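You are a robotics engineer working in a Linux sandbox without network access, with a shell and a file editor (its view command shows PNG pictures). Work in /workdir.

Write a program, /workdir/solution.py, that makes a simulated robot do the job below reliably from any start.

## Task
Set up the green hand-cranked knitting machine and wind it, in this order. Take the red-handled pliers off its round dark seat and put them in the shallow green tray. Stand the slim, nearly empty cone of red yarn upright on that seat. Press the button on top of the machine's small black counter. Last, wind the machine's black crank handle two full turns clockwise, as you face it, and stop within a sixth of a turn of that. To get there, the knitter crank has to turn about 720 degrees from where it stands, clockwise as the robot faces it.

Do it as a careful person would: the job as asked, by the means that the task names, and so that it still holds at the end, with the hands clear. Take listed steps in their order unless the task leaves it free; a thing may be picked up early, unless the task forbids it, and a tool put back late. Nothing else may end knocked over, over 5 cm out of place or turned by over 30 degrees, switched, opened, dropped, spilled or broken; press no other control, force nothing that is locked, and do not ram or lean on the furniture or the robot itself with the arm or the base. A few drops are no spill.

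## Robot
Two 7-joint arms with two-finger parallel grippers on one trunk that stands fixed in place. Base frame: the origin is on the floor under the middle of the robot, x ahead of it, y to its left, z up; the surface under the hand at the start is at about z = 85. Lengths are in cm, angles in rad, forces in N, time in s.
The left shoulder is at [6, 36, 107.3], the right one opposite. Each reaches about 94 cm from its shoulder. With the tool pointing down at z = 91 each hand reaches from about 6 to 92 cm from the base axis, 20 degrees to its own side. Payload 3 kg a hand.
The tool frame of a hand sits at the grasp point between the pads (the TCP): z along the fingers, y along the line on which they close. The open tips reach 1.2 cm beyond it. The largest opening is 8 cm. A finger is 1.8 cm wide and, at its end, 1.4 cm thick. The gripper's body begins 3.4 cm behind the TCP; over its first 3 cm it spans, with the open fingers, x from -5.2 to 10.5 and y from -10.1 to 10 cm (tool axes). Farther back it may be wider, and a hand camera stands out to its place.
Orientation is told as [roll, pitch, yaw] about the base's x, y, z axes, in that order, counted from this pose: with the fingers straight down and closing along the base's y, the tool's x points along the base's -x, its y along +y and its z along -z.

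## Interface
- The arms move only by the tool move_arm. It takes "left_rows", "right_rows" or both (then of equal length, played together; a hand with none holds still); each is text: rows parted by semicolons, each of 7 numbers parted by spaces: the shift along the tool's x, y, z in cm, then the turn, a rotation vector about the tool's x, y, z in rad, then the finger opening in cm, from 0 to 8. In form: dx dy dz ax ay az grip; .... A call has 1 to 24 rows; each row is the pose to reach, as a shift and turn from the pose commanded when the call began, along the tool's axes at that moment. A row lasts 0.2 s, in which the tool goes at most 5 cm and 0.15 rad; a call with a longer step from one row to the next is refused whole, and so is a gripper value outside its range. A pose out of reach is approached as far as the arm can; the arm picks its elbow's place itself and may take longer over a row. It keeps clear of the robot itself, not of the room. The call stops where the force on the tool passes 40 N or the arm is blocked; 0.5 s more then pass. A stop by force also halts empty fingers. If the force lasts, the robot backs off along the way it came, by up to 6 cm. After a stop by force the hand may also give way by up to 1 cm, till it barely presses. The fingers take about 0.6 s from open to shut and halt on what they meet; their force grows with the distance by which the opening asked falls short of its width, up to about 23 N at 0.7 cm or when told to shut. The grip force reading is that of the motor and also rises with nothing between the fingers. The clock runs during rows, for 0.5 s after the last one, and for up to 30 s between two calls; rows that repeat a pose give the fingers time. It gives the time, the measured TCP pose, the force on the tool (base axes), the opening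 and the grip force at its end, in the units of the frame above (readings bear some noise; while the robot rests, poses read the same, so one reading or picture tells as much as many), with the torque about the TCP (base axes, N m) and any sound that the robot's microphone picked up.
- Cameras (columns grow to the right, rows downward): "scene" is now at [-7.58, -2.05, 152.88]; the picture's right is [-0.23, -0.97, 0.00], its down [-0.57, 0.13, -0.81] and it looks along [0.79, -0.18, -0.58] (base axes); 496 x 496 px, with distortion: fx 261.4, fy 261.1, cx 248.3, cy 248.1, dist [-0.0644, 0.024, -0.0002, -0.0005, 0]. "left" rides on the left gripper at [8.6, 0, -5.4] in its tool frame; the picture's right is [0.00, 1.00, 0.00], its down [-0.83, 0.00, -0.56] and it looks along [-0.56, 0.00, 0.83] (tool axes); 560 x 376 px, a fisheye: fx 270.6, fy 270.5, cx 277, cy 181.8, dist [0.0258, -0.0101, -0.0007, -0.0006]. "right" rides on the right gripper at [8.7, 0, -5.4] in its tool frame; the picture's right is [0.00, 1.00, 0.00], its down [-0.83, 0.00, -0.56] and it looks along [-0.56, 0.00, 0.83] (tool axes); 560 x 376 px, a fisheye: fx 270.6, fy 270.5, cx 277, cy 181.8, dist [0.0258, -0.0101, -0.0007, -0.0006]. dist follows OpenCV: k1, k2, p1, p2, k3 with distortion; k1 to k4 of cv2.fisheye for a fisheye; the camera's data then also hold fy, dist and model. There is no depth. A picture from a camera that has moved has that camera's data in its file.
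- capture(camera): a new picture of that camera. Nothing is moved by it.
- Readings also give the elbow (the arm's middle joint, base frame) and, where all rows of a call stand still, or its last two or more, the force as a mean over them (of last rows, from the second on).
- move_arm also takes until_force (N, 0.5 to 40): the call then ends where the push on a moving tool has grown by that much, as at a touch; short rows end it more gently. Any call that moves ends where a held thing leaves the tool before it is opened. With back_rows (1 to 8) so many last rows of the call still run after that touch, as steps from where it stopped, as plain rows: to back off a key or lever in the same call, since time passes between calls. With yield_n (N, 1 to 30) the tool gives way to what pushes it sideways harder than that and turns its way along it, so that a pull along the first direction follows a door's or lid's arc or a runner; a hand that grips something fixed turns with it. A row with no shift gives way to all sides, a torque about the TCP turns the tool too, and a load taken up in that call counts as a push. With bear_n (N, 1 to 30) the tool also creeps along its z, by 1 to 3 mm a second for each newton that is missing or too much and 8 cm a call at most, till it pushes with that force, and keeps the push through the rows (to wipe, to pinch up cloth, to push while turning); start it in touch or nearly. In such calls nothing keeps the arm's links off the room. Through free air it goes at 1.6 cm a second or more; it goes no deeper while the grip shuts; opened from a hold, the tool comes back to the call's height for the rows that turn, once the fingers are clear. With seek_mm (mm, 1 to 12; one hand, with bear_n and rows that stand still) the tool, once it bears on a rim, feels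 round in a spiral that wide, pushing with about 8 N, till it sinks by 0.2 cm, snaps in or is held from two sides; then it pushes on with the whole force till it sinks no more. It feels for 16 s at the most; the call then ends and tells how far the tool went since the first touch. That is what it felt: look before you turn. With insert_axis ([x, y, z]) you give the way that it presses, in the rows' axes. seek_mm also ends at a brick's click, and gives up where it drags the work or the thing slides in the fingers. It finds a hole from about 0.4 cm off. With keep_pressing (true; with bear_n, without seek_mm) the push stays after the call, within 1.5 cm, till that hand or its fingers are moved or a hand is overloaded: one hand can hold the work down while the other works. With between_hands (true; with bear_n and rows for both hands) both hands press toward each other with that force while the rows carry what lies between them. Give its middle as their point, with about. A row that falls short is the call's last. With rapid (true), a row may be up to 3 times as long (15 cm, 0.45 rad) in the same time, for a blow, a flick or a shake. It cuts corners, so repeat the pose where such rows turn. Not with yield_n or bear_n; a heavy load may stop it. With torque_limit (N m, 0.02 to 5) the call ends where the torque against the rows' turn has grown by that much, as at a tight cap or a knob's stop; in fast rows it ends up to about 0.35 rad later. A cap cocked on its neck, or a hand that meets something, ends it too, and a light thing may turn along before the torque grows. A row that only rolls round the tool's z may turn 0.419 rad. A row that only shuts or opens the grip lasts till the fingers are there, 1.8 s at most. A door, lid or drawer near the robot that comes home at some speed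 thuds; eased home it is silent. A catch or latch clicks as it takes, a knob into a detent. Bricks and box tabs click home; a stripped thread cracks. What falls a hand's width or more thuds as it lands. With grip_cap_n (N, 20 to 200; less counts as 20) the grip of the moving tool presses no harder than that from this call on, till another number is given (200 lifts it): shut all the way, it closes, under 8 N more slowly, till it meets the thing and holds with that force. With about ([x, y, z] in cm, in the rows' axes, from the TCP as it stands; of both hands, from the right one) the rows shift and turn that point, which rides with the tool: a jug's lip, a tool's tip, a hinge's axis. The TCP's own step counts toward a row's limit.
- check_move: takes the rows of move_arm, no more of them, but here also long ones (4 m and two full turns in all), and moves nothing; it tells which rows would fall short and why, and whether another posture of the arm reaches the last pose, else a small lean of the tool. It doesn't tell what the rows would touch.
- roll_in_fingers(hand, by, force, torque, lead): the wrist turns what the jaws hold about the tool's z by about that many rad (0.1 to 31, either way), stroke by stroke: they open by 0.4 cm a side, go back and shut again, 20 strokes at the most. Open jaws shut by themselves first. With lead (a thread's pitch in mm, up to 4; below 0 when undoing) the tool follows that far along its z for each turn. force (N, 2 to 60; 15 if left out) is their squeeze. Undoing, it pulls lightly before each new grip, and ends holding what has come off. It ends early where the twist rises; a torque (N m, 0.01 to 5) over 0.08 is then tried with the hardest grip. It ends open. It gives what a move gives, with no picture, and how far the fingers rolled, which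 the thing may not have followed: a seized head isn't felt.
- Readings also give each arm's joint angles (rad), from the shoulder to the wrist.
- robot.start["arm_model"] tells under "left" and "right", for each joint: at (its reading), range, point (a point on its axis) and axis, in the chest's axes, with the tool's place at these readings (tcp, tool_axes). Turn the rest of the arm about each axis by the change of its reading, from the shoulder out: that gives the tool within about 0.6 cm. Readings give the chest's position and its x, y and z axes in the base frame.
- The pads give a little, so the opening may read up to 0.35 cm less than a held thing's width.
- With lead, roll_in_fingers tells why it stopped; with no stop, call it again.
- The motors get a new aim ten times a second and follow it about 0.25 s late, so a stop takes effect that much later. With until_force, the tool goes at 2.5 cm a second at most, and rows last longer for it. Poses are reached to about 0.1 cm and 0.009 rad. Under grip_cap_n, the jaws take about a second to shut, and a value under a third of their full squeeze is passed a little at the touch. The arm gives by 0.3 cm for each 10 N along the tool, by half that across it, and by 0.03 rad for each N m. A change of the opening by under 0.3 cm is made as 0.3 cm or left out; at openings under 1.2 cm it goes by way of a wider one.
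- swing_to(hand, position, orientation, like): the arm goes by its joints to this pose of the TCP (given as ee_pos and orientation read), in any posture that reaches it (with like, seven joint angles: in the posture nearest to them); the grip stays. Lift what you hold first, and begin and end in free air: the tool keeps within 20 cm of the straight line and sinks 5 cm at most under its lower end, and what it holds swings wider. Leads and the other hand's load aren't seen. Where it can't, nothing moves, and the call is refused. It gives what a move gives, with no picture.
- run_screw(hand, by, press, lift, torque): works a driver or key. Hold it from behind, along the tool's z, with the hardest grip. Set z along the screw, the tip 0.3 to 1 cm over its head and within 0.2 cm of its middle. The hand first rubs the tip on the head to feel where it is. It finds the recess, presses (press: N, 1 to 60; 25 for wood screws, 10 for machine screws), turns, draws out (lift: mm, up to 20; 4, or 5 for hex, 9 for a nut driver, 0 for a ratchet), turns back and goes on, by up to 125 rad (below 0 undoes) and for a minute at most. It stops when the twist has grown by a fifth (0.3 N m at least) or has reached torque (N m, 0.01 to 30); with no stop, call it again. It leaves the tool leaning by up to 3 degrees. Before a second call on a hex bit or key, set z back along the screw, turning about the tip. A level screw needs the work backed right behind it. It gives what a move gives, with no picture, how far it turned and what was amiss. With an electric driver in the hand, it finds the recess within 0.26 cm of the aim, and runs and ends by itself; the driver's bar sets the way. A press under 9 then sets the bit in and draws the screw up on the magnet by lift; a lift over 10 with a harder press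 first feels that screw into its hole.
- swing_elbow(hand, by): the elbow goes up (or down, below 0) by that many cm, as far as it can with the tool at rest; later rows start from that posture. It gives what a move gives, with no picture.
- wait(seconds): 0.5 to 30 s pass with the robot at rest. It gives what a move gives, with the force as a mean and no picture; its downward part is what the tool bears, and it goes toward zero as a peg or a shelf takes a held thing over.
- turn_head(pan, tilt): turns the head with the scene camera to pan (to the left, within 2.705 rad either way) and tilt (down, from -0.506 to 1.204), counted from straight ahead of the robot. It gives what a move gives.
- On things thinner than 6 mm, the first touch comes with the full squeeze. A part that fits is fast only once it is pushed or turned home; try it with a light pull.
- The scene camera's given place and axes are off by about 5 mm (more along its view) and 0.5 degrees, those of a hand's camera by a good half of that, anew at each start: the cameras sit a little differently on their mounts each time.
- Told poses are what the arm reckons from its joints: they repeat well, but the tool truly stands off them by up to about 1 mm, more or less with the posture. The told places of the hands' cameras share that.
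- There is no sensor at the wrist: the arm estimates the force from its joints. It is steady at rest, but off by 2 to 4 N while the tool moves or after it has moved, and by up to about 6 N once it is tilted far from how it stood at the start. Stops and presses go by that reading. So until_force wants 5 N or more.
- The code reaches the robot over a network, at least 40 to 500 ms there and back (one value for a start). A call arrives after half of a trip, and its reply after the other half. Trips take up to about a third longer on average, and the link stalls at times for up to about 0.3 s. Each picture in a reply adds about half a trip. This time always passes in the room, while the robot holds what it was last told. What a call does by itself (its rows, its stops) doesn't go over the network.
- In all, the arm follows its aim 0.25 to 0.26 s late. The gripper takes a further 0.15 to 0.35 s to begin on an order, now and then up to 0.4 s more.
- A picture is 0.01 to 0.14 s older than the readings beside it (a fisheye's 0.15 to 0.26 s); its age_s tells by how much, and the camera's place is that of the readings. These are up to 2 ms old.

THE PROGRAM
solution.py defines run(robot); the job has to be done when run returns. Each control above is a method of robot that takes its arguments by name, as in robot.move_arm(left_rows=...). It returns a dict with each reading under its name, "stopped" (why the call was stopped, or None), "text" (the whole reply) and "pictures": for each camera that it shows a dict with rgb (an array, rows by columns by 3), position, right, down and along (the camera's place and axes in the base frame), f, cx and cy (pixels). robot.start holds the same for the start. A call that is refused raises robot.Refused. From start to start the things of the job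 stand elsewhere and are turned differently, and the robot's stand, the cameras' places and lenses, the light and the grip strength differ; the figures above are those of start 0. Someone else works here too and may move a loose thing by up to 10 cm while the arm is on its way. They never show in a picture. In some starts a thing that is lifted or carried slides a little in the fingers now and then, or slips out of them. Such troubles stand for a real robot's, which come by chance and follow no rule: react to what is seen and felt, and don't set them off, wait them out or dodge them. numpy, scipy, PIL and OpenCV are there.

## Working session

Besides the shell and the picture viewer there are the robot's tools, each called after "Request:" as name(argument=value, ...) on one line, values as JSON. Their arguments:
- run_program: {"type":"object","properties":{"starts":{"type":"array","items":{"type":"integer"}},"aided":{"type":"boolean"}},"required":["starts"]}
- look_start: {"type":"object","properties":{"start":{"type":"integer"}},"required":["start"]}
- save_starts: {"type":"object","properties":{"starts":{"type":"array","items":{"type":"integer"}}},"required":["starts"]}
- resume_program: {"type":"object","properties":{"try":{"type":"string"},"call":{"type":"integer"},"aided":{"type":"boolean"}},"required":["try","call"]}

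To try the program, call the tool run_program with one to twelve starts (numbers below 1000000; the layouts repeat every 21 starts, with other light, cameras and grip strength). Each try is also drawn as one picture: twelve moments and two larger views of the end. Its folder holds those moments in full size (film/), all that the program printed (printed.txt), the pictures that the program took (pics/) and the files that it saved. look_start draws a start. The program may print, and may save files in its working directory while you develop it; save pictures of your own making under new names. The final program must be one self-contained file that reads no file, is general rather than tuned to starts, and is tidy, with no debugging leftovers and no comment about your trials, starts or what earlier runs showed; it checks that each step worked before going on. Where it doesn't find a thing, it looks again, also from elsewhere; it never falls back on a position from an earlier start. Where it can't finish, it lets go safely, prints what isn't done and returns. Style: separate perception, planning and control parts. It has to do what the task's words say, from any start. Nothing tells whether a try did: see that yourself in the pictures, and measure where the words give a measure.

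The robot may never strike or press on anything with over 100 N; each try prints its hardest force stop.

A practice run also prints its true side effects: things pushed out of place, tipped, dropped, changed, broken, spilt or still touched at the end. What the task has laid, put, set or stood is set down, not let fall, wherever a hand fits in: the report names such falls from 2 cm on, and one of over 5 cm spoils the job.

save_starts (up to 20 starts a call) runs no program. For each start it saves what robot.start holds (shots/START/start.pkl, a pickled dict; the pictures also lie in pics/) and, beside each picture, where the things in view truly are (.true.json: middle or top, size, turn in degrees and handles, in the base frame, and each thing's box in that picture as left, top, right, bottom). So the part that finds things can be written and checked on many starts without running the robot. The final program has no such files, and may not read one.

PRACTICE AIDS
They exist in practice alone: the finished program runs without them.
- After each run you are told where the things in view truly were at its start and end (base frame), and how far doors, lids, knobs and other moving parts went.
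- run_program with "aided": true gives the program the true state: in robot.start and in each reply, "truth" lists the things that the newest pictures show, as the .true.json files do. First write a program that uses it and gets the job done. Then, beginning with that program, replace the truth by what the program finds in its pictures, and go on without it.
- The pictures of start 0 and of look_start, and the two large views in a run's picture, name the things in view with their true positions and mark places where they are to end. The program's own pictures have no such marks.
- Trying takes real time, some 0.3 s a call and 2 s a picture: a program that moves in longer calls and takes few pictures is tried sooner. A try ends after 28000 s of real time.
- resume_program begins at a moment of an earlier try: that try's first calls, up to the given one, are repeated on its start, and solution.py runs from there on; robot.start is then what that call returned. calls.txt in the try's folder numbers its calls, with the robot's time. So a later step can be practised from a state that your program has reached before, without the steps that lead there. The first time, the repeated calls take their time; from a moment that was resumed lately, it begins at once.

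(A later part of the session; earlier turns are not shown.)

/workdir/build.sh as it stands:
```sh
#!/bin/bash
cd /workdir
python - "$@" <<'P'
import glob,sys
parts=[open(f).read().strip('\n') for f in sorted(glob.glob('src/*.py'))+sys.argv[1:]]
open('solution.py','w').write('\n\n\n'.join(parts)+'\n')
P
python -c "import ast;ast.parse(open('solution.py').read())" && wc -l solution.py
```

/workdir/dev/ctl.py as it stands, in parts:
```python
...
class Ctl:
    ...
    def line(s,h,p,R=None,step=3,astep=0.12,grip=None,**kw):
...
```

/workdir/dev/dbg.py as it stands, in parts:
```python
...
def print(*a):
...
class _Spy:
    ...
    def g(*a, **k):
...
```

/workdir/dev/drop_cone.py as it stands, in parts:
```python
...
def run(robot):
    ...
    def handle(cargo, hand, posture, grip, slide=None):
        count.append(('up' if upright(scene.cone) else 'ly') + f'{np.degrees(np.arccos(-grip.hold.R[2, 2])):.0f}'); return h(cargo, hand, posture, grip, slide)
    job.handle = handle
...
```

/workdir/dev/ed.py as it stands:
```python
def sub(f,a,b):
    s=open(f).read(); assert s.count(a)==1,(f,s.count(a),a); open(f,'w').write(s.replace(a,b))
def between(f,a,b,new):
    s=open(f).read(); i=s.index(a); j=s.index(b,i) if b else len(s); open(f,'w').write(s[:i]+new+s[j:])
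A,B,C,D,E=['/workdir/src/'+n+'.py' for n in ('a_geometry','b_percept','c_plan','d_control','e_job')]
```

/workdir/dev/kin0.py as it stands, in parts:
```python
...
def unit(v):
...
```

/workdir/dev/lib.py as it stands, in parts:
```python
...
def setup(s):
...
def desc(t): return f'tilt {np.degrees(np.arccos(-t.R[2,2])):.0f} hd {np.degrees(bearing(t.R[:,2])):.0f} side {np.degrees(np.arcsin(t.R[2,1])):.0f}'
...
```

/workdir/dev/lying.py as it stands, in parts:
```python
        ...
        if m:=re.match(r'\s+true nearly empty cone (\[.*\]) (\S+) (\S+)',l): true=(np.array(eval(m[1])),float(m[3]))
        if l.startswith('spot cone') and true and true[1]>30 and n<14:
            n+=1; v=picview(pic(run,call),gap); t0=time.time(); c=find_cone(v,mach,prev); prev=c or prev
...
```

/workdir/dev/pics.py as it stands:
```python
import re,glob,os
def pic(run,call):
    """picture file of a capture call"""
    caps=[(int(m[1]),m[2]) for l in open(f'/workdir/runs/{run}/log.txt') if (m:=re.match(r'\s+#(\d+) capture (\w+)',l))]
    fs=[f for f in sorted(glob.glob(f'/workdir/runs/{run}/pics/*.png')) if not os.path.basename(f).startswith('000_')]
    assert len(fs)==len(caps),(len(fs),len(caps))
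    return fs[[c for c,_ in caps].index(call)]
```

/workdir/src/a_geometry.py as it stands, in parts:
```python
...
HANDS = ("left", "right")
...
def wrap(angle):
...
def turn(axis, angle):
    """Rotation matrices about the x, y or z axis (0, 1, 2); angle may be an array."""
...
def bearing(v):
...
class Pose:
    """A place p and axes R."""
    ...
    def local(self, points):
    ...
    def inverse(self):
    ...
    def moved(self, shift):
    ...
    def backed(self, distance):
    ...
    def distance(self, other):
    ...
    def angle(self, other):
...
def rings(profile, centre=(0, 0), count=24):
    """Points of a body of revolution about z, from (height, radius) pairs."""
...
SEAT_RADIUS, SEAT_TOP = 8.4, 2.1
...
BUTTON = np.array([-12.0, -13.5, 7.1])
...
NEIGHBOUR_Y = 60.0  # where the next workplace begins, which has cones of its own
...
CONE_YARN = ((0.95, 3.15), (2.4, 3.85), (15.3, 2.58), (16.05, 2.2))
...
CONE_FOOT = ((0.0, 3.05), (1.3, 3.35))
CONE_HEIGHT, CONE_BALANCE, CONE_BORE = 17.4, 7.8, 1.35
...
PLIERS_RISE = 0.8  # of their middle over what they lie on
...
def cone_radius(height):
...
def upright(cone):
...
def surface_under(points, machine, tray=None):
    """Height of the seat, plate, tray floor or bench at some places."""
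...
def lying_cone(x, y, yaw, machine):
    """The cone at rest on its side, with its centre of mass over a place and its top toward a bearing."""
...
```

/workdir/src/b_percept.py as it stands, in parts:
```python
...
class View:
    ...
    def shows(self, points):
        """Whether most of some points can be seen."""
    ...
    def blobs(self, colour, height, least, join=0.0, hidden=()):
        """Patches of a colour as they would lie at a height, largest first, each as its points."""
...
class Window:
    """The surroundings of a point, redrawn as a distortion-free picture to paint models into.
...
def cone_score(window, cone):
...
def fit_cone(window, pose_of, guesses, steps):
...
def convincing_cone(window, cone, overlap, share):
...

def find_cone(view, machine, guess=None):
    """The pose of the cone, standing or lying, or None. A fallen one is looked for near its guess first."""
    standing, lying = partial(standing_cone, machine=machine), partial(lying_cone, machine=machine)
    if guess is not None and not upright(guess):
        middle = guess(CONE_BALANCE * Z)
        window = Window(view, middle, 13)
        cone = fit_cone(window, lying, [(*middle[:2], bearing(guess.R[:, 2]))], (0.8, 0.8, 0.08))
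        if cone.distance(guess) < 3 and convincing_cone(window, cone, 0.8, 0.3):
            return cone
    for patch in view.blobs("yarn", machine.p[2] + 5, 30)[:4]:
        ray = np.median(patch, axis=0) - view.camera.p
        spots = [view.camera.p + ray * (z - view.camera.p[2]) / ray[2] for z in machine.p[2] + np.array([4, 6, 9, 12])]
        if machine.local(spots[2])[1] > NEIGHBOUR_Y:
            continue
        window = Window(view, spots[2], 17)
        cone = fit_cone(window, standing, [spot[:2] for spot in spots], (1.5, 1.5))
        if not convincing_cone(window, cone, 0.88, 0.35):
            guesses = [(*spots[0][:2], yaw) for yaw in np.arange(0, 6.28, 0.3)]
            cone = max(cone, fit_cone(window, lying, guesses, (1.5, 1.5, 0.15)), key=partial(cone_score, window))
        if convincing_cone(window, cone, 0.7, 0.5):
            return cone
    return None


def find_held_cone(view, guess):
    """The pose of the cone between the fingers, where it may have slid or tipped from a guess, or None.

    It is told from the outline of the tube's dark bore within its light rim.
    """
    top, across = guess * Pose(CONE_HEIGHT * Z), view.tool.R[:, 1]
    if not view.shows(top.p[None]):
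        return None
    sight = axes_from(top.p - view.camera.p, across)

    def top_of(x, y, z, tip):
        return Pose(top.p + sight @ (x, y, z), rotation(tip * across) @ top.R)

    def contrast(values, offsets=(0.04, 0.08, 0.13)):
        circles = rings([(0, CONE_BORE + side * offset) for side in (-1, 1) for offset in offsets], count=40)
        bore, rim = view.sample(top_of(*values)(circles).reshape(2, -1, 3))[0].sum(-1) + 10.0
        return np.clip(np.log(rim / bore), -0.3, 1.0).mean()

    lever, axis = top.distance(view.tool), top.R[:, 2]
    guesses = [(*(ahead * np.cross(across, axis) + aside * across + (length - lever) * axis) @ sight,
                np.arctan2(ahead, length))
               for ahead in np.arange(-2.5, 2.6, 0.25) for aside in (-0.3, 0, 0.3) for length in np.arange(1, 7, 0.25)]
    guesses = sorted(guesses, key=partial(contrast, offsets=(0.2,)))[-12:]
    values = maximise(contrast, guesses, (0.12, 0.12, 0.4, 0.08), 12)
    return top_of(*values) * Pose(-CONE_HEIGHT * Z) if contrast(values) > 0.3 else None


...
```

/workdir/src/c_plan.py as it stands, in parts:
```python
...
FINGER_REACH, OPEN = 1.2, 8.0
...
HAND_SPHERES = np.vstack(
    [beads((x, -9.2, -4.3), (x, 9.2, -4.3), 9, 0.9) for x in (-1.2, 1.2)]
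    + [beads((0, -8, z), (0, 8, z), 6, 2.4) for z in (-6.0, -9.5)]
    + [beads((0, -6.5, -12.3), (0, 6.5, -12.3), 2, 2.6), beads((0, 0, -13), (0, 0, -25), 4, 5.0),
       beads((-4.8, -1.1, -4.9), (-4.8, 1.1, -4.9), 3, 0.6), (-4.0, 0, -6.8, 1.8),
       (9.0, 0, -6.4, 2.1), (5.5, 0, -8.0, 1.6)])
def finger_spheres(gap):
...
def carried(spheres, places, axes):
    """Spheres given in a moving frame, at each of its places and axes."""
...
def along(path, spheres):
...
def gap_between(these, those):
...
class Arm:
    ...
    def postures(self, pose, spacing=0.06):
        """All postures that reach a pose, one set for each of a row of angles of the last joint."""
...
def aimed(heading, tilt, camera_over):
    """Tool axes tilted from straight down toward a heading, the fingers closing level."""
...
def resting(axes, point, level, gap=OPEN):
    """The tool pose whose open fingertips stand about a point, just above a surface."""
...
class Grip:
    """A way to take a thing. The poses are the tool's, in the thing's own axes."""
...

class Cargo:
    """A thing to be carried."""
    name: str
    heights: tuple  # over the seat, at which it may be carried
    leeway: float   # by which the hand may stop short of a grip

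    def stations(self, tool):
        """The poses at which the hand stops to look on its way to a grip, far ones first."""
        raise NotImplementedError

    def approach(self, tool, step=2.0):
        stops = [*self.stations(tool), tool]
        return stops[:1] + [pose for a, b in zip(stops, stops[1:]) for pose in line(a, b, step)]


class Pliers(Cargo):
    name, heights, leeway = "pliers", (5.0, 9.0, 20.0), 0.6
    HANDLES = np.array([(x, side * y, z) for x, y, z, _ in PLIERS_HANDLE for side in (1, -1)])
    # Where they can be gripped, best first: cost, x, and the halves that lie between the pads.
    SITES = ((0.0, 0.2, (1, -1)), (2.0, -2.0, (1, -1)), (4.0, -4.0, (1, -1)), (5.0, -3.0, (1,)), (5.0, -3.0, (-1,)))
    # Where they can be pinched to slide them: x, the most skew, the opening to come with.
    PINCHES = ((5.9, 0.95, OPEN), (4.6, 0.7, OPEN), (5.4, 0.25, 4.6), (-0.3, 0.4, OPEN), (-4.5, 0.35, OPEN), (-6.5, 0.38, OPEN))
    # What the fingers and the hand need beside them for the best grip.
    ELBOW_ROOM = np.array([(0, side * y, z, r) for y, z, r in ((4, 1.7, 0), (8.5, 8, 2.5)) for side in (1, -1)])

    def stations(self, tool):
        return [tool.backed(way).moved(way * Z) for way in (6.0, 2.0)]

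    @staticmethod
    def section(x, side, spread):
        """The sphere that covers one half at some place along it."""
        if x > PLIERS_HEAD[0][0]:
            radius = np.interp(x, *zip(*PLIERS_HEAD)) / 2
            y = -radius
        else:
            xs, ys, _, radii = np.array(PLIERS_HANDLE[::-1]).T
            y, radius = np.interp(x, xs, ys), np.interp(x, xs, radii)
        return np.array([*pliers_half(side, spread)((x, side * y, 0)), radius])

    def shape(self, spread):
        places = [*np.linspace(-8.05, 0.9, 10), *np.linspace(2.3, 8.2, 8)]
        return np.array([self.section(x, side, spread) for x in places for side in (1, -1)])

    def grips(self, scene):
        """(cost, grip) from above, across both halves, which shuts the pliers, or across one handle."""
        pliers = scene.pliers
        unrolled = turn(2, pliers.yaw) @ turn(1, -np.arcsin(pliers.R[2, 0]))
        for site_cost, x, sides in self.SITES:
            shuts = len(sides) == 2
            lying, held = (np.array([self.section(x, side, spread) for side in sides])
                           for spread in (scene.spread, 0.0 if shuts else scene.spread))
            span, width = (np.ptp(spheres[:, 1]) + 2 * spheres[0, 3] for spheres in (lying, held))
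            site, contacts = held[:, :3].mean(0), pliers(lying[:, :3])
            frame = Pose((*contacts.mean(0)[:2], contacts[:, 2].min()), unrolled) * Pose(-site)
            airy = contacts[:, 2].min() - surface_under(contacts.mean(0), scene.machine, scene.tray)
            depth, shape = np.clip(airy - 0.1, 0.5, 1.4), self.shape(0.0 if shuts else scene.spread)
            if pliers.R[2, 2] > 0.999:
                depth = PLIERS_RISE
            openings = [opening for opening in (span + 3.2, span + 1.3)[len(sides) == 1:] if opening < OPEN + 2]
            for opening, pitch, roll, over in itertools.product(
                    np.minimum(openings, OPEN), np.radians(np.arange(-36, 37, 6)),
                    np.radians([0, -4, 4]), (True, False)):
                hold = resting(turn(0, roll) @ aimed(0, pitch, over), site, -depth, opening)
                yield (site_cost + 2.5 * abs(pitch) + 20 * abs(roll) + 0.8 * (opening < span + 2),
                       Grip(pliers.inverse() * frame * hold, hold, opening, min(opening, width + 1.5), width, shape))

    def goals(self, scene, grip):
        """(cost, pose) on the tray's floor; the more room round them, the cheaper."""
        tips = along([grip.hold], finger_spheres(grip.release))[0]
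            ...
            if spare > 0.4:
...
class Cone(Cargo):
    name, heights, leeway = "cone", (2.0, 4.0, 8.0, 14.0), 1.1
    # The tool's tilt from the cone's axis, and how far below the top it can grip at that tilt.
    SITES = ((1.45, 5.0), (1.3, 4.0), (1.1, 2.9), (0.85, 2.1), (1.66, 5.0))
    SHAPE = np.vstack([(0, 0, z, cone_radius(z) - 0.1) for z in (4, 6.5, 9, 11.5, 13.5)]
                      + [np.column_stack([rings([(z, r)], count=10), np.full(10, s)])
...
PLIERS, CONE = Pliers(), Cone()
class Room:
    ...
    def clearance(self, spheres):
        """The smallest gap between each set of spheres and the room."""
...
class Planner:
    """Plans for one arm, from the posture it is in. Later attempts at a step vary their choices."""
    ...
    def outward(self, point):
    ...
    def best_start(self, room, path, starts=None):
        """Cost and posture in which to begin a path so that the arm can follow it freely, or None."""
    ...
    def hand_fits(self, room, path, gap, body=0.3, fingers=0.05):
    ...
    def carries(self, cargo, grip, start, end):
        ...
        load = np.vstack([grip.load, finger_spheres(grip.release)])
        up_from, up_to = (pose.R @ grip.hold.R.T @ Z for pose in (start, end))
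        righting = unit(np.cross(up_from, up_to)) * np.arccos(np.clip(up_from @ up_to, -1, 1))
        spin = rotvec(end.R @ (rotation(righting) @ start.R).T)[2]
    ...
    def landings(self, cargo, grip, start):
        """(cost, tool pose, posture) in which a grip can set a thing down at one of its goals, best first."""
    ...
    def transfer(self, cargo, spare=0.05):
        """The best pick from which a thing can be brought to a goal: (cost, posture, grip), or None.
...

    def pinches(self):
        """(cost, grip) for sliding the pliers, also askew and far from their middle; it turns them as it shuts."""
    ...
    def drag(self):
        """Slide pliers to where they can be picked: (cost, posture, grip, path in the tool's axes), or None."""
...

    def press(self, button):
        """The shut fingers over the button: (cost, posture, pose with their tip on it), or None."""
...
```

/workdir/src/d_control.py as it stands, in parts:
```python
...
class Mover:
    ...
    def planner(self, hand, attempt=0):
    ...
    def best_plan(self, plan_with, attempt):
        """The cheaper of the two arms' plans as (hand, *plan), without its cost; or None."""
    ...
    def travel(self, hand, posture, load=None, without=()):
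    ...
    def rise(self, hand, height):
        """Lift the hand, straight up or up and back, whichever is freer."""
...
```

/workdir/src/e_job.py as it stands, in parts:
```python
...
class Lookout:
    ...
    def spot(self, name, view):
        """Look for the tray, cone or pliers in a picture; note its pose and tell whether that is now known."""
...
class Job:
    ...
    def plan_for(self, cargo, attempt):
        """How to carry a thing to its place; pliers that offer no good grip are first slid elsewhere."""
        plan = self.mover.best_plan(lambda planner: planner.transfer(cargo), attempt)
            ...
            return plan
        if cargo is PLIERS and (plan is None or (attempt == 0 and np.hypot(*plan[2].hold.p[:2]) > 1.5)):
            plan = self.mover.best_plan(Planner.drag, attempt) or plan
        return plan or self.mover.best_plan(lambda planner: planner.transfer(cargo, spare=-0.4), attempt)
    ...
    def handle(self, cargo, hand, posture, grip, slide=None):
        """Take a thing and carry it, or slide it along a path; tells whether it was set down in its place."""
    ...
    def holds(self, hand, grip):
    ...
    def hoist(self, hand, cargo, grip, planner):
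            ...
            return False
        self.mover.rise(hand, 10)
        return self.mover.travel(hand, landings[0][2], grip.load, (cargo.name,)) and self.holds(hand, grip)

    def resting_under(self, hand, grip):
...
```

View /tmp/b.png

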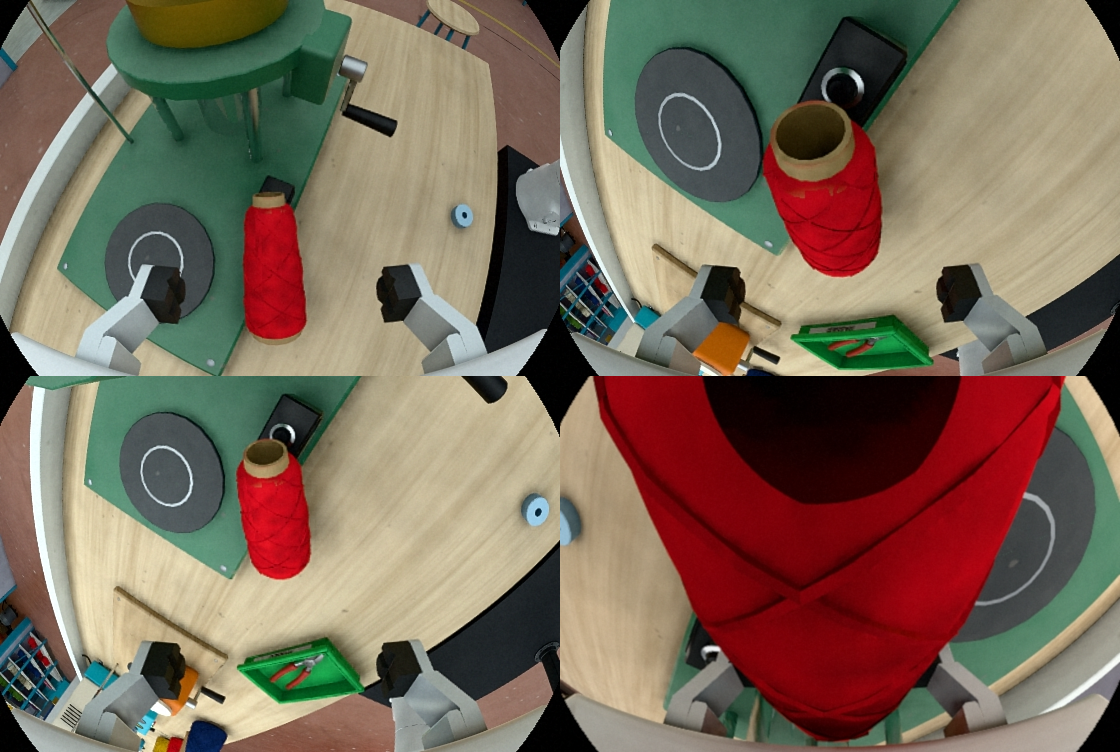

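```bash
cd /workdir && cp -r src old/src_014 && python - <<'P'
exec(open('dev/ed.py').read())
# ---- geometry
s=open(A).read()
s+='''

def propped_cone(x, y, yaw, tilt, machine):
    """The cone on the edge of its foot, leaning on something, with its centre of mass over a place."""
    cone = Pose((x, y, 0), turn(2, yaw) @ turn(1, tilt)) * Pose(-CONE_BALANCE * Z)
    skin = cone(rings(CONE_FOOT + CONE_YARN))
    return cone.moved((surface_under(skin, machine) - skin[:, 2]).max() * Z)
'''
open(A,'w').write(s)
# ---- perception
between(B,'def find_cone(','def find_held_cone(','''def fit_fallen_cone(window, machine, places, yaws):
    """The cone on its side, or propped up on something if that matches the picture clearly better."""
    guesses = [(*place[:2], yaw) for place in places for yaw in yaws]
    lying = fit_cone(window, partial(lying_cone, machine=machine), guesses, (1.2, 1.2, 0.12))
    if convincing_cone(window, lying, 0.93, 0.3):
        return lying
    guesses = [(*guess, tilt) for guess in guesses for tilt in (0.6, 0.9, 1.2)]
    propped = fit_cone(window, partial(propped_cone, machine=machine), guesses, (1.2, 1.2, 0.12, 0.12))
    better = cone_score(window, propped) > 1.04 * cone_score(window, lying)
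    return propped if better and np.cos(1.35) < propped.R[2, 2] < np.cos(0.4) else lying


def find_cone(view, machine, guess=None):
    """The pose of the cone, standing or fallen, or None. A fallen one is looked for near its guess first."""
    if guess is not None and not upright(guess):
        middle = guess(CONE_BALANCE * Z)
        window = Window(view, middle, 13)
        cone = fit_fallen_cone(window, machine, [middle], [bearing(guess.R[:, 2])])
        if cone.distance(guess) < 3 and convincing_cone(window, cone, 0.86, 0.3):
            return cone
    for patch in view.blobs("yarn", machine.p[2] + 5, 30)[:4]:
        ray = np.median(patch, axis=0) - view.camera.p
        spots = [view.camera.p + ray * (z - view.camera.p[2]) / ray[2] for z in machine.p[2] + np.array([4, 6, 9, 12])]
        if machine.local(spots[2])[1] > NEIGHBOUR_Y:
            continue
        window = Window(view, spots[2], 17)
        cone = fit_cone(window, partial(standing_cone, machine=machine), [spot[:2] for spot in spots], (1.5, 1.5))
        if not convincing_cone(window, cone, 0.88, 0.35):
            fallen = fit_fallen_cone(window, machine, spots[:3:2], np.arange(0, 6.28, 0.3))
            if cone_score(window, fallen) > 1.04 * cone_score(window, cone):
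                cone = fallen
        if convincing_cone(window, cone, 0.7, 0.5):
            return cone
    return None


''')
sub(B,"    if not view.shows(top.p[None]):\n","    if top.local(view.camera.p)[2] < 1 or not view.shows(top.p[None]):\n")
# ---- planning
sub(C,"    up_from, up_to = (pose.R @ grip.hold.R.T @ Z for pose in (start, end))\n        righting = unit(np.cross(up_from, up_to)) * np.arccos(np.clip(up_from @ up_to, -1, 1))",
      "    rising = start.R @ end.R.T @ Z\n        righting = unit(np.cross(rising, Z)) * np.arccos(np.clip(rising[2], -1, 1))")
between(C,'    def pinches(self):','    def press(self, button):','''    def drag(self, cargo):
        """Slide a thing to where it can be picked: (cost, posture, grip, path in the tool's axes), or None."""
        pose, room, free_room = getattr(self.scene, cargo.name), self.room(), self.room(cargo.name)
        for cost, grip in sorted(cargo.pinches(self.scene, self.arm.shoulder), key=lambda option: option[0]):
            pinch, load = pose * grip.reach, grip.load
            if (gap_between(load, HAND_SPHERES) < 0.15 or not self.hand_fits(room, [pinch], grip.opening)
                    or gap_between(replace(grip, hold=grip.reach).load, finger_spheres(grip.opening)) < 0.3
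                    or not len(self.arm.postures(pinch))):
                continue
            approach = cargo.approach(pinch, 1.0)
            if not self.hand_fits(room, approach, grip.opening) or not self.best_start(free_room, approach):
                continue
            for end in self.drag_ends(cargo, pinch, grip, free_room):
                slide = line(pinch, end, 1.0, 0.06)
                gaps = free_room.clearance(along([pinch, *slide], load) + (0, 0, 1.5, 0.5))
                if (gaps.min() > min(gaps[0] - 0.1, 0.3) and self.hand_fits(free_room, slide, grip.opening)
                        and (start := self.best_start(free_room, approach + slide))):
                    return cost + start[0], start[1], grip, [pinch.inverse() * pose for pose in slide]
        return None

    def drag_ends(self, cargo, pinch, grip, room):
        """Tool poses that leave a pinched thing clearly easier to take, best first."""
        def hardship(tool):
            return cargo.hardship(tool * grip.hold.inverse(), self.scene, self.arm.shoulder, room)

        ends = [Pose(pinch.p - pull * turn(2, self.outward(pinch.p) + swerve) @ X, turn(2, twist) @ pinch.R)
                for pull in cargo.pulls for swerve in np.arange(-3, 3.1, 0.5) for twist in (0, 0.35, -0.35, 0.7, -0.7)]
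        bar = hardship(pinch) - 1
        options = [(hardship(end) + 0.5 * end.angle(pinch), end) for end in ends]
        return [end for cost, end in sorted(options, key=lambda option: option[0]) if cost < bar][:40]

''')
between(C,'class Cargo:','    def approach(self, tool','''class Cargo:
    """A thing to be carried."""
    name: str
    heights: tuple  # over the seat, at which it may be carried
    pulls: tuple    # lengths by which it may be slid
    leeway: float   # by which the hand may stop short of a grip

    def stations(self, tool):
        """The poses at which the hand stops to look on its way to a grip, far ones first."""
        raise NotImplementedError

    def grips(self, scene):
        """(cost, grip) pairs for carrying it."""
        raise NotImplementedError

    def pinches(self, scene, shoulder):
        """(cost, grip) pairs that are good enough for sliding it."""
        raise NotImplementedError

    def hardship(self, pose, scene, shoulder, room):
        """How hard it is to take at a pose."""
        raise NotImplementedError

    def goals(self, scene, grip):
        """(cost, pose) pairs at which it is in its place."""
        raise NotImplementedError

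    def arrived(self, scene):
        raise NotImplementedError

''')
sub(C,'''    name, heights, leeway = "pliers", (5.0, 9.0, 20.0), 0.6''','''    name, heights, pulls, leeway = "pliers", (5.0, 9.0, 20.0), (7, 4), 0.6''')
sub(C,'''    name, heights, leeway = "cone", (2.0, 4.0, 8.0, 14.0), 1.1''','''    name, heights, pulls, leeway = "cone", (2.0, 4.0, 8.0, 14.0), (11, 6), 1.1''')
sub(C,'''        """(cost, grip) from above, across both halves, which shuts the pliers, or across one handle."""''','''        """From above, across both halves, which shuts the pliers, or across one handle."""''')
sub(C,'''    def goals(self, scene, grip):
        """(cost, pose) on the tray's floor; the more room round them, the cheaper."""''','''    def pinches(self, scene, shoulder):
        """Also askew and far from their middle; the fingers turn the pliers as they shut."""
        pliers, shape = scene.pliers, self.shape(0.0)
        for (site, most_skew, opening), share, half_turn, pitch, roll, over in itertools.product(
                self.PINCHES, (0, -0.5, 0.5, -0.8, 0.8, -1, 1), (0, np.pi),
                np.radians([0, 15, 25, 35, 42, 47, 51]), np.radians([0, -3, 3, -6, 6]), (True, False)):
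            point, skew = pliers(site * X), share * most_skew
            if abs(wrap(pliers.yaw + skew + half_turn - bearing(point - shoulder))) < (1.3 if pitch else np.pi / 2):
                level = max(point[2] - PLIERS_RISE, surface_under(point, scene.machine, scene.tray))
                axes = turn(2, pliers.yaw + skew + half_turn) @ turn(0, roll) @ aimed(0, pitch, over)
                pinch = resting(axes, point, level, opening)
                pinched = Pose(point, turn(2, skew) @ pliers.R) * Pose(-site * X)
                yield (1.5 * share ** 2 + pitch + 4 * abs(roll) + 0.3 * (OPEN - opening),
                       Grip(pliers.inverse() * pinch, pinched.inverse() * pinch, opening, min(opening, 6.2), 0.0, shape))

    def hardship(self, pose, scene, shoulder, room):
        remoteness = max(np.hypot(*(pose.p - shoulder)[:2]) - 62, 0)
        askew = abs(wrap(2 * (bearing(pose.p - shoulder) - pose.yaw))) / 2
        astride_seat = max(2.5 - abs(np.hypot(*scene.machine.local(pose(X))[:2]) - SEAT_RADIUS), 0)
        crowding = max(2 - room.clearance(carried(self.ELBOW_ROOM, pose.p, turn(2, pose.yaw))), 0)
        return 0.3 * remoteness + 3 * askew * min(remoteness / 5, 1) + astride_seat + 1.5 * crowding

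    def goals(self, scene, grip):
        """On the tray's floor; the more room round them, the cheaper."""''')
between(C,'''    def grips(self, scene):
        """(cost, grip) on the upper yarn''','''    def goals(self, scene, grip):
        for yaw in np.arange(0, 6.2, np.pi / 12)''','''    @staticmethod
    def headings(cone):
        """The sides of the cone from which the hand may come; a fallen one has its upper side at zero."""
        if upright(cone):
            return np.arange(0, 6.2, np.pi / 8)
        return 0, -0.12, 0.12, -0.25, 0.25, -0.4, 0.4, -0.55, 0.55, -0.9, 0.9

    def grips(self, scene):
        """On the upper yarn, as deep as the hand allows."""
        short, cameras, openings = (0.0, [True], [OPEN]) if upright(scene.cone) else (0.4, [True, False], [OPEN, 7.0])
        for (tilt, depth), heading, over, opening in itertools.product(
                self.SITES, self.headings(scene.cone), cameras, openings):
            tool = Pose((CONE_HEIGHT - depth) * Z, aimed(heading, tilt, over)).backed(short)
            yield (0.6 * (5 - depth) + 2 * max(tilt - 1.5, 0) + 3 * (not over),
                   Grip(tool, tool, opening, OPEN, 2 * cone_radius(CONE_HEIGHT - max(depth, 2.6)), self.SHAPE))

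    def pinches(self, scene, shoulder):
        """At either end."""
        for (height, tilts), heading, over in itertools.product(self.PINCHES, self.headings(scene.cone), (True, False)):
            for tilt in tilts:
                tool = Pose(height * Z, aimed(heading, tilt, over))
                yield abs(tool.R[0, 1]) + 0.5 * abs(tilt - np.pi / 2), Grip(tool, tool, OPEN, OPEN, 0.0, self.SHAPE)

    def hardship(self, pose, scene, shoulder, room):
        site = pose((CONE_HEIGHT - 5) * Z)
        remoteness = max(np.hypot(*(site - shoulder)[:2]) - 62, 0)
        crowding = max(16 - room.clearance(np.array([(*site[:2], room.floor + h, 0) for h in (17, 25)])), 0)
        by_counter = max(10 - np.hypot(*(site - scene.machine(BUTTON))[:2]), 0)
        return 0.3 * remoteness + 0.6 * crowding + 0.6 * by_counter

''')
sub(C,'''    SHAPE = np.vstack([(0, 0, z, cone_radius(z) - 0.1)''','''    # Heights at which it can be pinched to slide it, and the tool's tilts there.
    PINCHES = ((0.1, (1.9, 2.1, 2.3, 2.5)), (CONE_HEIGHT - 1.6, (0.45, 0.65, 0.85, 1.1, 1.45, 1.75, 1.95)))
    SHAPE = np.vstack([(0, 0, z, cone_radius(z) - 0.1)''')
# ---- job
sub(E,'''        """How to carry a thing to its place; pliers that offer no good grip are first slid elsewhere."""''','''        """How to carry a thing to its place; where it offers no good grip, it is first slid elsewhere."""''')
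sub(E,'''        if cargo is PLIERS and (plan is None or (attempt == 0 and np.hypot(*plan[2].hold.p[:2]) > 1.5)):
            plan = self.mover.best_plan(Planner.drag, attempt) or plan''','''        if plan is None or (cargo is PLIERS and attempt == 0 and np.hypot(*plan[2].hold.p[:2]) > 1.5):
            plan = self.mover.best_plan(lambda planner: planner.drag(cargo), attempt) or plan''')
sub(E,'''        self.mover.rise(hand, 10)
        return self.mover.travel(hand, landings[0][2], grip.load, (cargo.name,)) and self.holds(hand, grip)''','''        self.mover.rise(hand, 10)
        return (self.holds(hand, grip) and self.mover.travel(hand, landings[0][2], grip.load, (cargo.name,))
                and self.holds(hand, grip))''')
P
cat > dev/pl6.py <<'P'
exec(open('dev/lib.py').read())
cases=[(11,4,3,-47),(3,-4,1,58),(7,3,-9,-149),(13,-2,-6,-130),(16,5,-11,177),(8,-2,-7,-132),(3,-9,5,13),(11,2,-5,-100),(11,4,11,-9),(16,2,0,-18),(12,3,5,-34),(17,-2,-7,-126),(7,6,3,-8),(6,-4.7,-2.8,-31),(9,-.5,-3,-23)]
for s,x,y,b in cases[int(sys.argv[1])::2]:
    sc,P=setup(s); sc.pliers=sc.tray*Pose((0,0,1.2)); sc.cone=lying_cone(*sc.machine((x,y,0))[:2],np.radians(b),sc.machine); out=[]; t0=time.time()
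    for k in range(4):
        r=[(r[0],h,r) for h in HANDS if (r:=P[h].transfer(CONE))]
        if r: out.append('PICK'); break
        r=[(r[0],h,r) for h in HANDS if (r:=P[h].drag(CONE))]
        if not r: out.append('NONE'); break
        c,h,(_,q,g,path)=min(r,key=lambda x:x[0]); pinch=sc.cone*g.reach; new=pinch*path[-1]*g.hold.inverse(); m=new(CONE_BALANCE*Z)
        sc.cone=lying_cone(*m[:2],bearing(new.R[:,2]),sc.machine)
        out.append(f'{h[0]} h{g.hold.p[2]:.0f} {desc(pinch)} -> {sc.machine.local(m)[:2].round()} b{np.degrees(bearing(new.R[:,2])):.0f}')
    print(s,(x,y,b),' | '.join(out),f'{time.time()-t0:.0f}s',flush=True)
P
(python dev/pl6.py 0 > /tmp/p6a.txt 2>&1 &); python dev/pl6.py 1 > /tmp/p6b.txt 2>&1; sleep 20; cat /tmp/p6?.txt
```

```text
11 (4, 3, -47) l h0 tilt 25 hd -47 side 0 -> [-10.   7.] b-87 | PICK 1s
7 (3, -9, -149) NONE 0s
16 (5, -11, 177) NONE 0s
3 (-9, 5, 13) l h0 tilt 29 hd 13 side 0 -> [-22.   5.] b53 | PICK 1s
11 (4, 11, -9) l h0 tilt 26 hd -9 side 0 -> [-10.   6.] b-49 | PICK 1s
12 (3, 5, -34) l h0 tilt 25 hd -34 side 0 -> [-12.   6.] b-74 | PICK 1s
7 (6, 3, -8) r h0 tilt 25 hd -8 side 0 -> [-6.  3.] b-28 | PICK 1s
9 (-0.5, -3, -23) l h0 tilt 25 hd -23 side 0 -> [-10.   7.] b17 | PICK 1s
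3 (-4, 1, 58) l h0 tilt 19 hd 13 side 14 -> [-20.  -1.] b98 | PICK 1s
13 (-2, -6, -130) l h0 tilt 19 hd -85 side -14 -> [1. 5.] b-130 | PICK 1s
8 (-2, -7, -132) NONE 0s
11 (2, -5, -100) PICK 1s
16 (2, 0, -18) l h0 tilt 25 hd -18 side 0 -> [-8. 10.] b22 | PICK 1s
17 (-2, -7, -126) l h0 tilt 19 hd -81 side -14 -> [-0.  5.] b-146 | PICK 1s
6 (-4.7, -2.8, -31) l h0 tilt 25 hd -31 side 0 -> [-13.   8.] b9 | PICK 1s
```

```bash
cd /workdir && sed -i 's/and n<14/and n<22/' dev/lying.py && python dev/lying.py 014_start48 014_start51 014_start55
```

```text
014_start48 #49l [-0.5  0.   0.2] t0 b-28 0.96 | #59r [-0.1  0.3  0.2] t0 b-29 0.97 | #61r [0.  0.2 0.2] t0 b-29 0.97 | #71r [-0.1  0.5  0.2] t1 b-31 0.97 | #74r [-0.1  0.3  0.2] t1 b-32 0.96 | #76r [-0.   0.3  0.2] t1 b-31 0.96 | #78r [-0.1  0.3  0.2] t1 b-31 0.96 | #80r [-0.   0.2  0.2] t1 b-31 0.96 | #82r [-0.1  0.3  0.2] t1 b-31 0.96 | #84r [-0.1  0.3  0.2] t1 b-31 0.96 | #86r [-0.1  0.3  0.2] t1 b-31 0.96
014_start51 #92l None | #95l [-0.5  0.4  0.2] t1 b-56 0.95 | #99l [-0.3  0.3  0.2] t1 b-56 0.97 | #101l [-0.2  0.3  0.2] t1 b-56 0.97 | #121l [-0.7  0.3  0.2] t1 b-24 0.97 | #123l [-0.1  0.1  0.2] t1 b-23 0.97 | #125l [-0.1  0.1  0.2] t1 b-23 0.97 | #127l [-0.1  0.2  0.2] t1 b-24 0.97 | #129l [-0.1  0.2  0.2] t1 b-24 0.97 | #131l [-0.1  0.2  0.2] t1 b-24 0.97 | #133l [-0.1  0.2  0.2] t1 b-24 0.97 | #135l [-0.1  0.2  0.2] t1 b-24 0.97 | #137l [-0.1  0.2  0.2] t1 b-24 0.97
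014_start55 #49l None | #52l [0.5 0.1 0.2] t1 b-131 0.96 | #55l [-0.   0.4  0.2] t1 b-131 0.96 | #57l [-0.1  0.4  0.2] t1 b-131 0.96 | #95l [-0.4  0.3 -0.6] t5 b-63 0.96 | #101l [-0.4  0.3  0.1] t-0 b-63 0.90 | #103l [-0.4  0.4 -0.1] t1 b-63 0.94 | #107l [0.1 0.5 0.5] t1 b-65 0.94 | #109l [0.2 0.4 0.5] t1 b-64 0.97 | #112l [0.  0.6 0. ] t0 b-63 0.97 | #114l [ 0.1  0.6 -0. ] t1 b-62 0.96 | #118l [0.3 0.4 0.5] t1 b-63 0.97 | #120l [ 0.3 -0.2  0.4] t2 b-63 0.97 | #123l [0.2 0.3 0.5] t0 b-63 0.96 | #125l [ 0.3 -0.1  0.4] t3 b-63 0.97 | #129l [ 0.2 -0.1  0. ] t0 b-63 0.94 | #131l [ 0.2 -0.3  0.1] t-1 b-63 0.95 | #134l [ 0.3 -0.2  0.5] t2 b-63 0.97 | #136l [ 0.3 -0.3  0.6] t-1 b-63 0.96 | #139l [ 0.3 -0.2  0.5] t0 b-63 0.97 | #144l [ 0.4 -0.1  0.4] t1 b-63 0.97 | #146l [ 0.4 -0.2  0.6] t-1 b-64 0.96
```

```bash
cd /workdir && sed -i "s/count.append(('up' if upright(scene.cone) else 'ly')/count.append(('drag' if slide else 'up' if upright(scene.cone) else 'ly')/" dev/drop_cone.py && ./build.sh dev/dbg.py dev/drop_cone.py
```

```text
2088 solution.py
```

Request:
run_program(starts=[48,51,55], aided=true)

```text
start 48: the program ran to its end; ended at 157 s after 123 calls; force stops 0; side effects: cone end tipped; cone end was dropped, not set down; picture: runs/015_start48/film.png
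truly, at the start (base frame, cm): pliers middle [79.7, -1.1, 87.9], turned 105.0 degrees; passed sample tray top [46.3, 16.1, 85.4], turned 88.0 degrees; nearly empty cone middle [60.8, -6.8, 93.7], turned 94.0 degrees; knitter supply seat top [81.0, 0.0, 87.1], turned -90.0 degrees; knitter zero button middle [69.0, -13.5, 91.6], slid to -0.0 (shut 0.0, open 0.4); knitter crank middle [62.8, -27.0, 99.0], turned to 0.0 degrees (shut 0.0, open 360.0); wax ring middle [39.0, -24.8, 85.8], turned 90.0 degrees; passed sample tray middle [46.3, 16.1, 86.7], turned 88.0 degrees; knitter cam ring middle [82.0, -27.2, 110.3], turned to 0.0 degrees (shut 0.0, open 360.0); hand winder platter middle [68.0, 50.5, 98.7], turned to 0.0 degrees (shut 0.0, open 360.0)
truly, at the end (base frame, cm): pliers middle [48.1, 16.6, 86.2], turned 61.0 degrees; passed sample tray top [46.3, 16.1, 85.4], turned 88.0 degrees; nearly empty cone middle [70.1, -5.8, 89.5], turned -120.0 degrees; knitter supply seat top [81.0, 0.0, 87.1], turned -90.0 degrees; knitter zero button middle [69.0, -13.5, 91.6], slid to -0.0 (shut 0.0, open 0.4); knitter crank middle [62.8, -27.0, 99.0], turned to 0.0 degrees (shut 0.0, open 360.0); hand winder crank middle [56.7, 50.5, 90.2], turned to 0.0 degrees (shut 0.0, open 360.0); hand winder platter middle [68.0, 50.5, 98.7], turned to 0.0 degrees (shut 0.0, open 360.0)
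truly, parts that move: knitter zero button slides from 0 (shut) to 4 (open) mm: -0 at the start, -0 to -0 on the way, -0 at the end; knitter crank turns from 0 (shut) to 360 (open) degrees: 0 at the start, 0 to 0 on the way, 0 at the end; knitter cam ring turns from 0 (shut) to 360 (open) degrees: 0 at the start, 0 to 0 on the way, 0 at the end; hand winder platter turns from 0 (shut) to 360 (open) degrees: 0 at the start, 0 to 0 on the way, 0 at the end; hand winder crank turns from 0 (shut) to 360 (open) degrees: 0 at the start, 0 to 0 on the way, 0 at the end; guides drawer slides from 0 (shut) to 360 (open) mm: 0 at the start, 0 to 0 on the way, 0 at the end
#24 LOST | carry left pliers  -> False | rise left 4  | @drop 0 n61 at [-11.  -6.   4.] tilt 95 err [-0.5 -0.1  0.2] | grasp right cone  -> False | grasp right cone  -> False | grasp right cone  -> False | grasp right cone  -> False | grasp right cone  -> False | grasp right cone  -> False | grasp right cone  -> False | grasp right cone  -> False | @FAIL drag120 drag120 drag120 drag120 drag120 drag120 drag120 drag120 the cone could not be put in place |

start 51: the program ran to its end; ended at 261 s after 187 calls; force stops 0; side effects: none; picture: runs/015_start51/film.png
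truly, at the start (base frame, cm): pliers middle [78.1, 5.1, 87.9], turned -109.0 degrees; passed sample tray top [35.9, 31.2, 85.4], turned 49.0 degrees; nearly empty cone middle [38.1, 4.9, 93.7], turned 20.0 degrees; knitter supply seat top [76.0, 5.0, 87.1], turned -90.0 degrees; knitter zero button middle [64.0, -8.5, 91.6], slid to -0.0 (shut 0.0, open 0.4); knitter crank middle [57.8, -22.0, 99.0], turned to 0.0 degrees (shut 0.0, open 360.0); knitter cam ring middle [77.0, -22.1, 110.3], turned to 0.0 degrees (shut 0.0, open 360.0); hand winder platter middle [63.0, 55.5, 98.7], turned to 0.0 degrees (shut 0.0, open 360.0); passed sample tray middle [35.9, 31.2, 86.7], turned 49.0 degrees; wax ring middle [46.3, -12.0, 85.8], turned 90.0 degrees
truly, at the end (base frame, cm): pliers middle [35.4, 31.1, 86.2], turned -104.0 degrees; passed sample tray top [35.9, 31.3, 85.4], turned 49.0 degrees; nearly empty cone middle [76.1, 5.4, 95.8], turned -31.0 degrees; knitter supply seat top [76.0, 5.0, 87.1], turned -90.0 degrees; knitter zero button middle [64.0, -8.5, 91.6], slid to -0.0 (shut 0.0, open 0.4); knitter crank middle [57.8, -22.0, 99.0], turned to 0.0 degrees (shut 0.0, open 360.0); hand winder platter middle [63.0, 55.5, 98.7], turned to 0.0 degrees (shut 0.0, open 360.0); hand winder crank middle [51.7, 55.5, 90.2], turned to 0.0 degrees (shut 0.0, open 360.0)
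truly, parts that move: knitter zero button slides from 0 (shut) to 4 (open) mm: -0 at the start, -0 to -0 on the way, -0 at the end; knitter crank turns from 0 (shut) to 360 (open) degrees: 0 at the start, 0 to 0 on the way, 0 at the end; knitter cam ring turns from 0 (shut) to 360 (open) degrees: 0 at the start, 0 to 0 on the way, 0 at the end; hand winder platter turns from 0 (shut) to 360 (open) degrees: 0 at the start, 0 to 0 on the way, 0 at the end; hand winder crank turns from 0 (shut) to 360 (open) degrees: 0 at the start, 0 to 0 on the way, 0 at the end; guides drawer slides from 0 (shut) to 360 (open) mm: 0 at the start, 0 to 0 on the way, 0 at the end
#24 LOST | carry left pliers  -> False | rise left 10  | rise left 4  | @drop 0 n67 at [-27.  -9.   9.] tilt 0 err [0.4 0.5 0. ] | @ok up83 [ 0.1 -0.1 10.8] t0 | rise left 4  | @drop 1 n108 at [-9.  9. 10.] tilt 0 err [-0.4 -0.   0. ] | @ok up83 [ 0.  -0.2 10.8] t0 | rise left 4  | @drop 2 n145 at [-17.   4.   4.] tilt 104 err [-0.1  0.1  0.1] | @ok ly83 [ 0.1  0.2 10.8] t0 |

start 55: the program ran to its end; ended at 251 s after 166 calls; force stops 0; side effects: none; picture: runs/015_start55/film.png
truly, at the start (base frame, cm): pliers middle [80.7, 11.8, 87.9], turned -88.0 degrees; passed sample tray top [44.5, 34.2, 85.4], turned 66.0 degrees; nearly empty cone middle [48.4, -9.0, 93.7], turned -117.0 degrees; knitter supply seat top [81.0, 10.0, 87.1], turned -90.0 degrees; knitter zero button middle [69.0, -3.5, 91.6], slid to -0.0 (shut 0.0, open 0.4); knitter crank middle [62.8, -17.0, 99.0], turned to 0.0 degrees (shut 0.0, open 360.0); knitter cam ring middle [82.0, -17.2, 110.3], turned to 0.0 degrees (shut 0.0, open 360.0); wax ring middle [39.0, -15.1, 85.8], turned 90.0 degrees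; passed sample tray middle [44.5, 34.2, 86.7], turned 66.0 degrees
truly, at the end (base frame, cm): pliers middle [44.8, 33.9, 86.2], turned -86.0 degrees; passed sample tray top [44.5, 34.2, 85.4], turned 66.0 degrees; nearly empty cone middle [81.0, 10.5, 95.8], turned 114.0 degrees; knitter supply seat top [81.0, 10.0, 87.1], turned -90.0 degrees; knitter zero button middle [69.0, -3.5, 91.6], slid to -0.0 (shut 0.0, open 0.4); knitter crank middle [62.8, -17.0, 99.0], turned to 0.0 degrees (shut 0.0, open 360.0); hand winder crank middle [56.7, 60.5, 90.2], turned to 0.0 degrees (shut 0.0, open 360.0)
truly, parts that move: knitter zero button slides from 0 (shut) to 4 (open) mm: -0 at the start, -0 to -0 on the way, -0 at the end; knitter crank turns from 0 (shut) to 360 (open) degrees: 0 at the start, 0 to 0 on the way, 0 at the end; knitter cam ring turns from 0 (shut) to 360 (open) degrees: 0 at the start, 0 to 0 on the way, 0 at the end; hand winder crank turns from 0 (shut) to 360 (open) degrees: 0 at the start, 0 to 0 on the way, 0 at the end; guides drawer slides from 0 (shut) to 360 (open) mm: 0 at the start, 0 to 0 on the way, 0 at the end; hand winder platter turns from 0 (shut) to 360 (open) degrees: 0 at the start, 0 to 0 on the way, 0 at the end
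rise left 4  | @drop 0 n52 at [-31. -11.   3.] tilt 95 err [0.7 0.1 0.2] | @ok ly95 [ 0.3 -0.3 10.8] t0 | rise left 4  | @drop 1 n97 at [-14.  -7.   5.] tilt 82 err [-0.3  0.4  0. ] | @ok ly83 [-0.   0.  10.8] t0 | rise left 4  | @drop 2 n142 at [-18.  -2.   9.] tilt 3 err [-0.2 -0.6 -0.1] | @ok up83 [ 0.7  0.  10.8] t0 |
```

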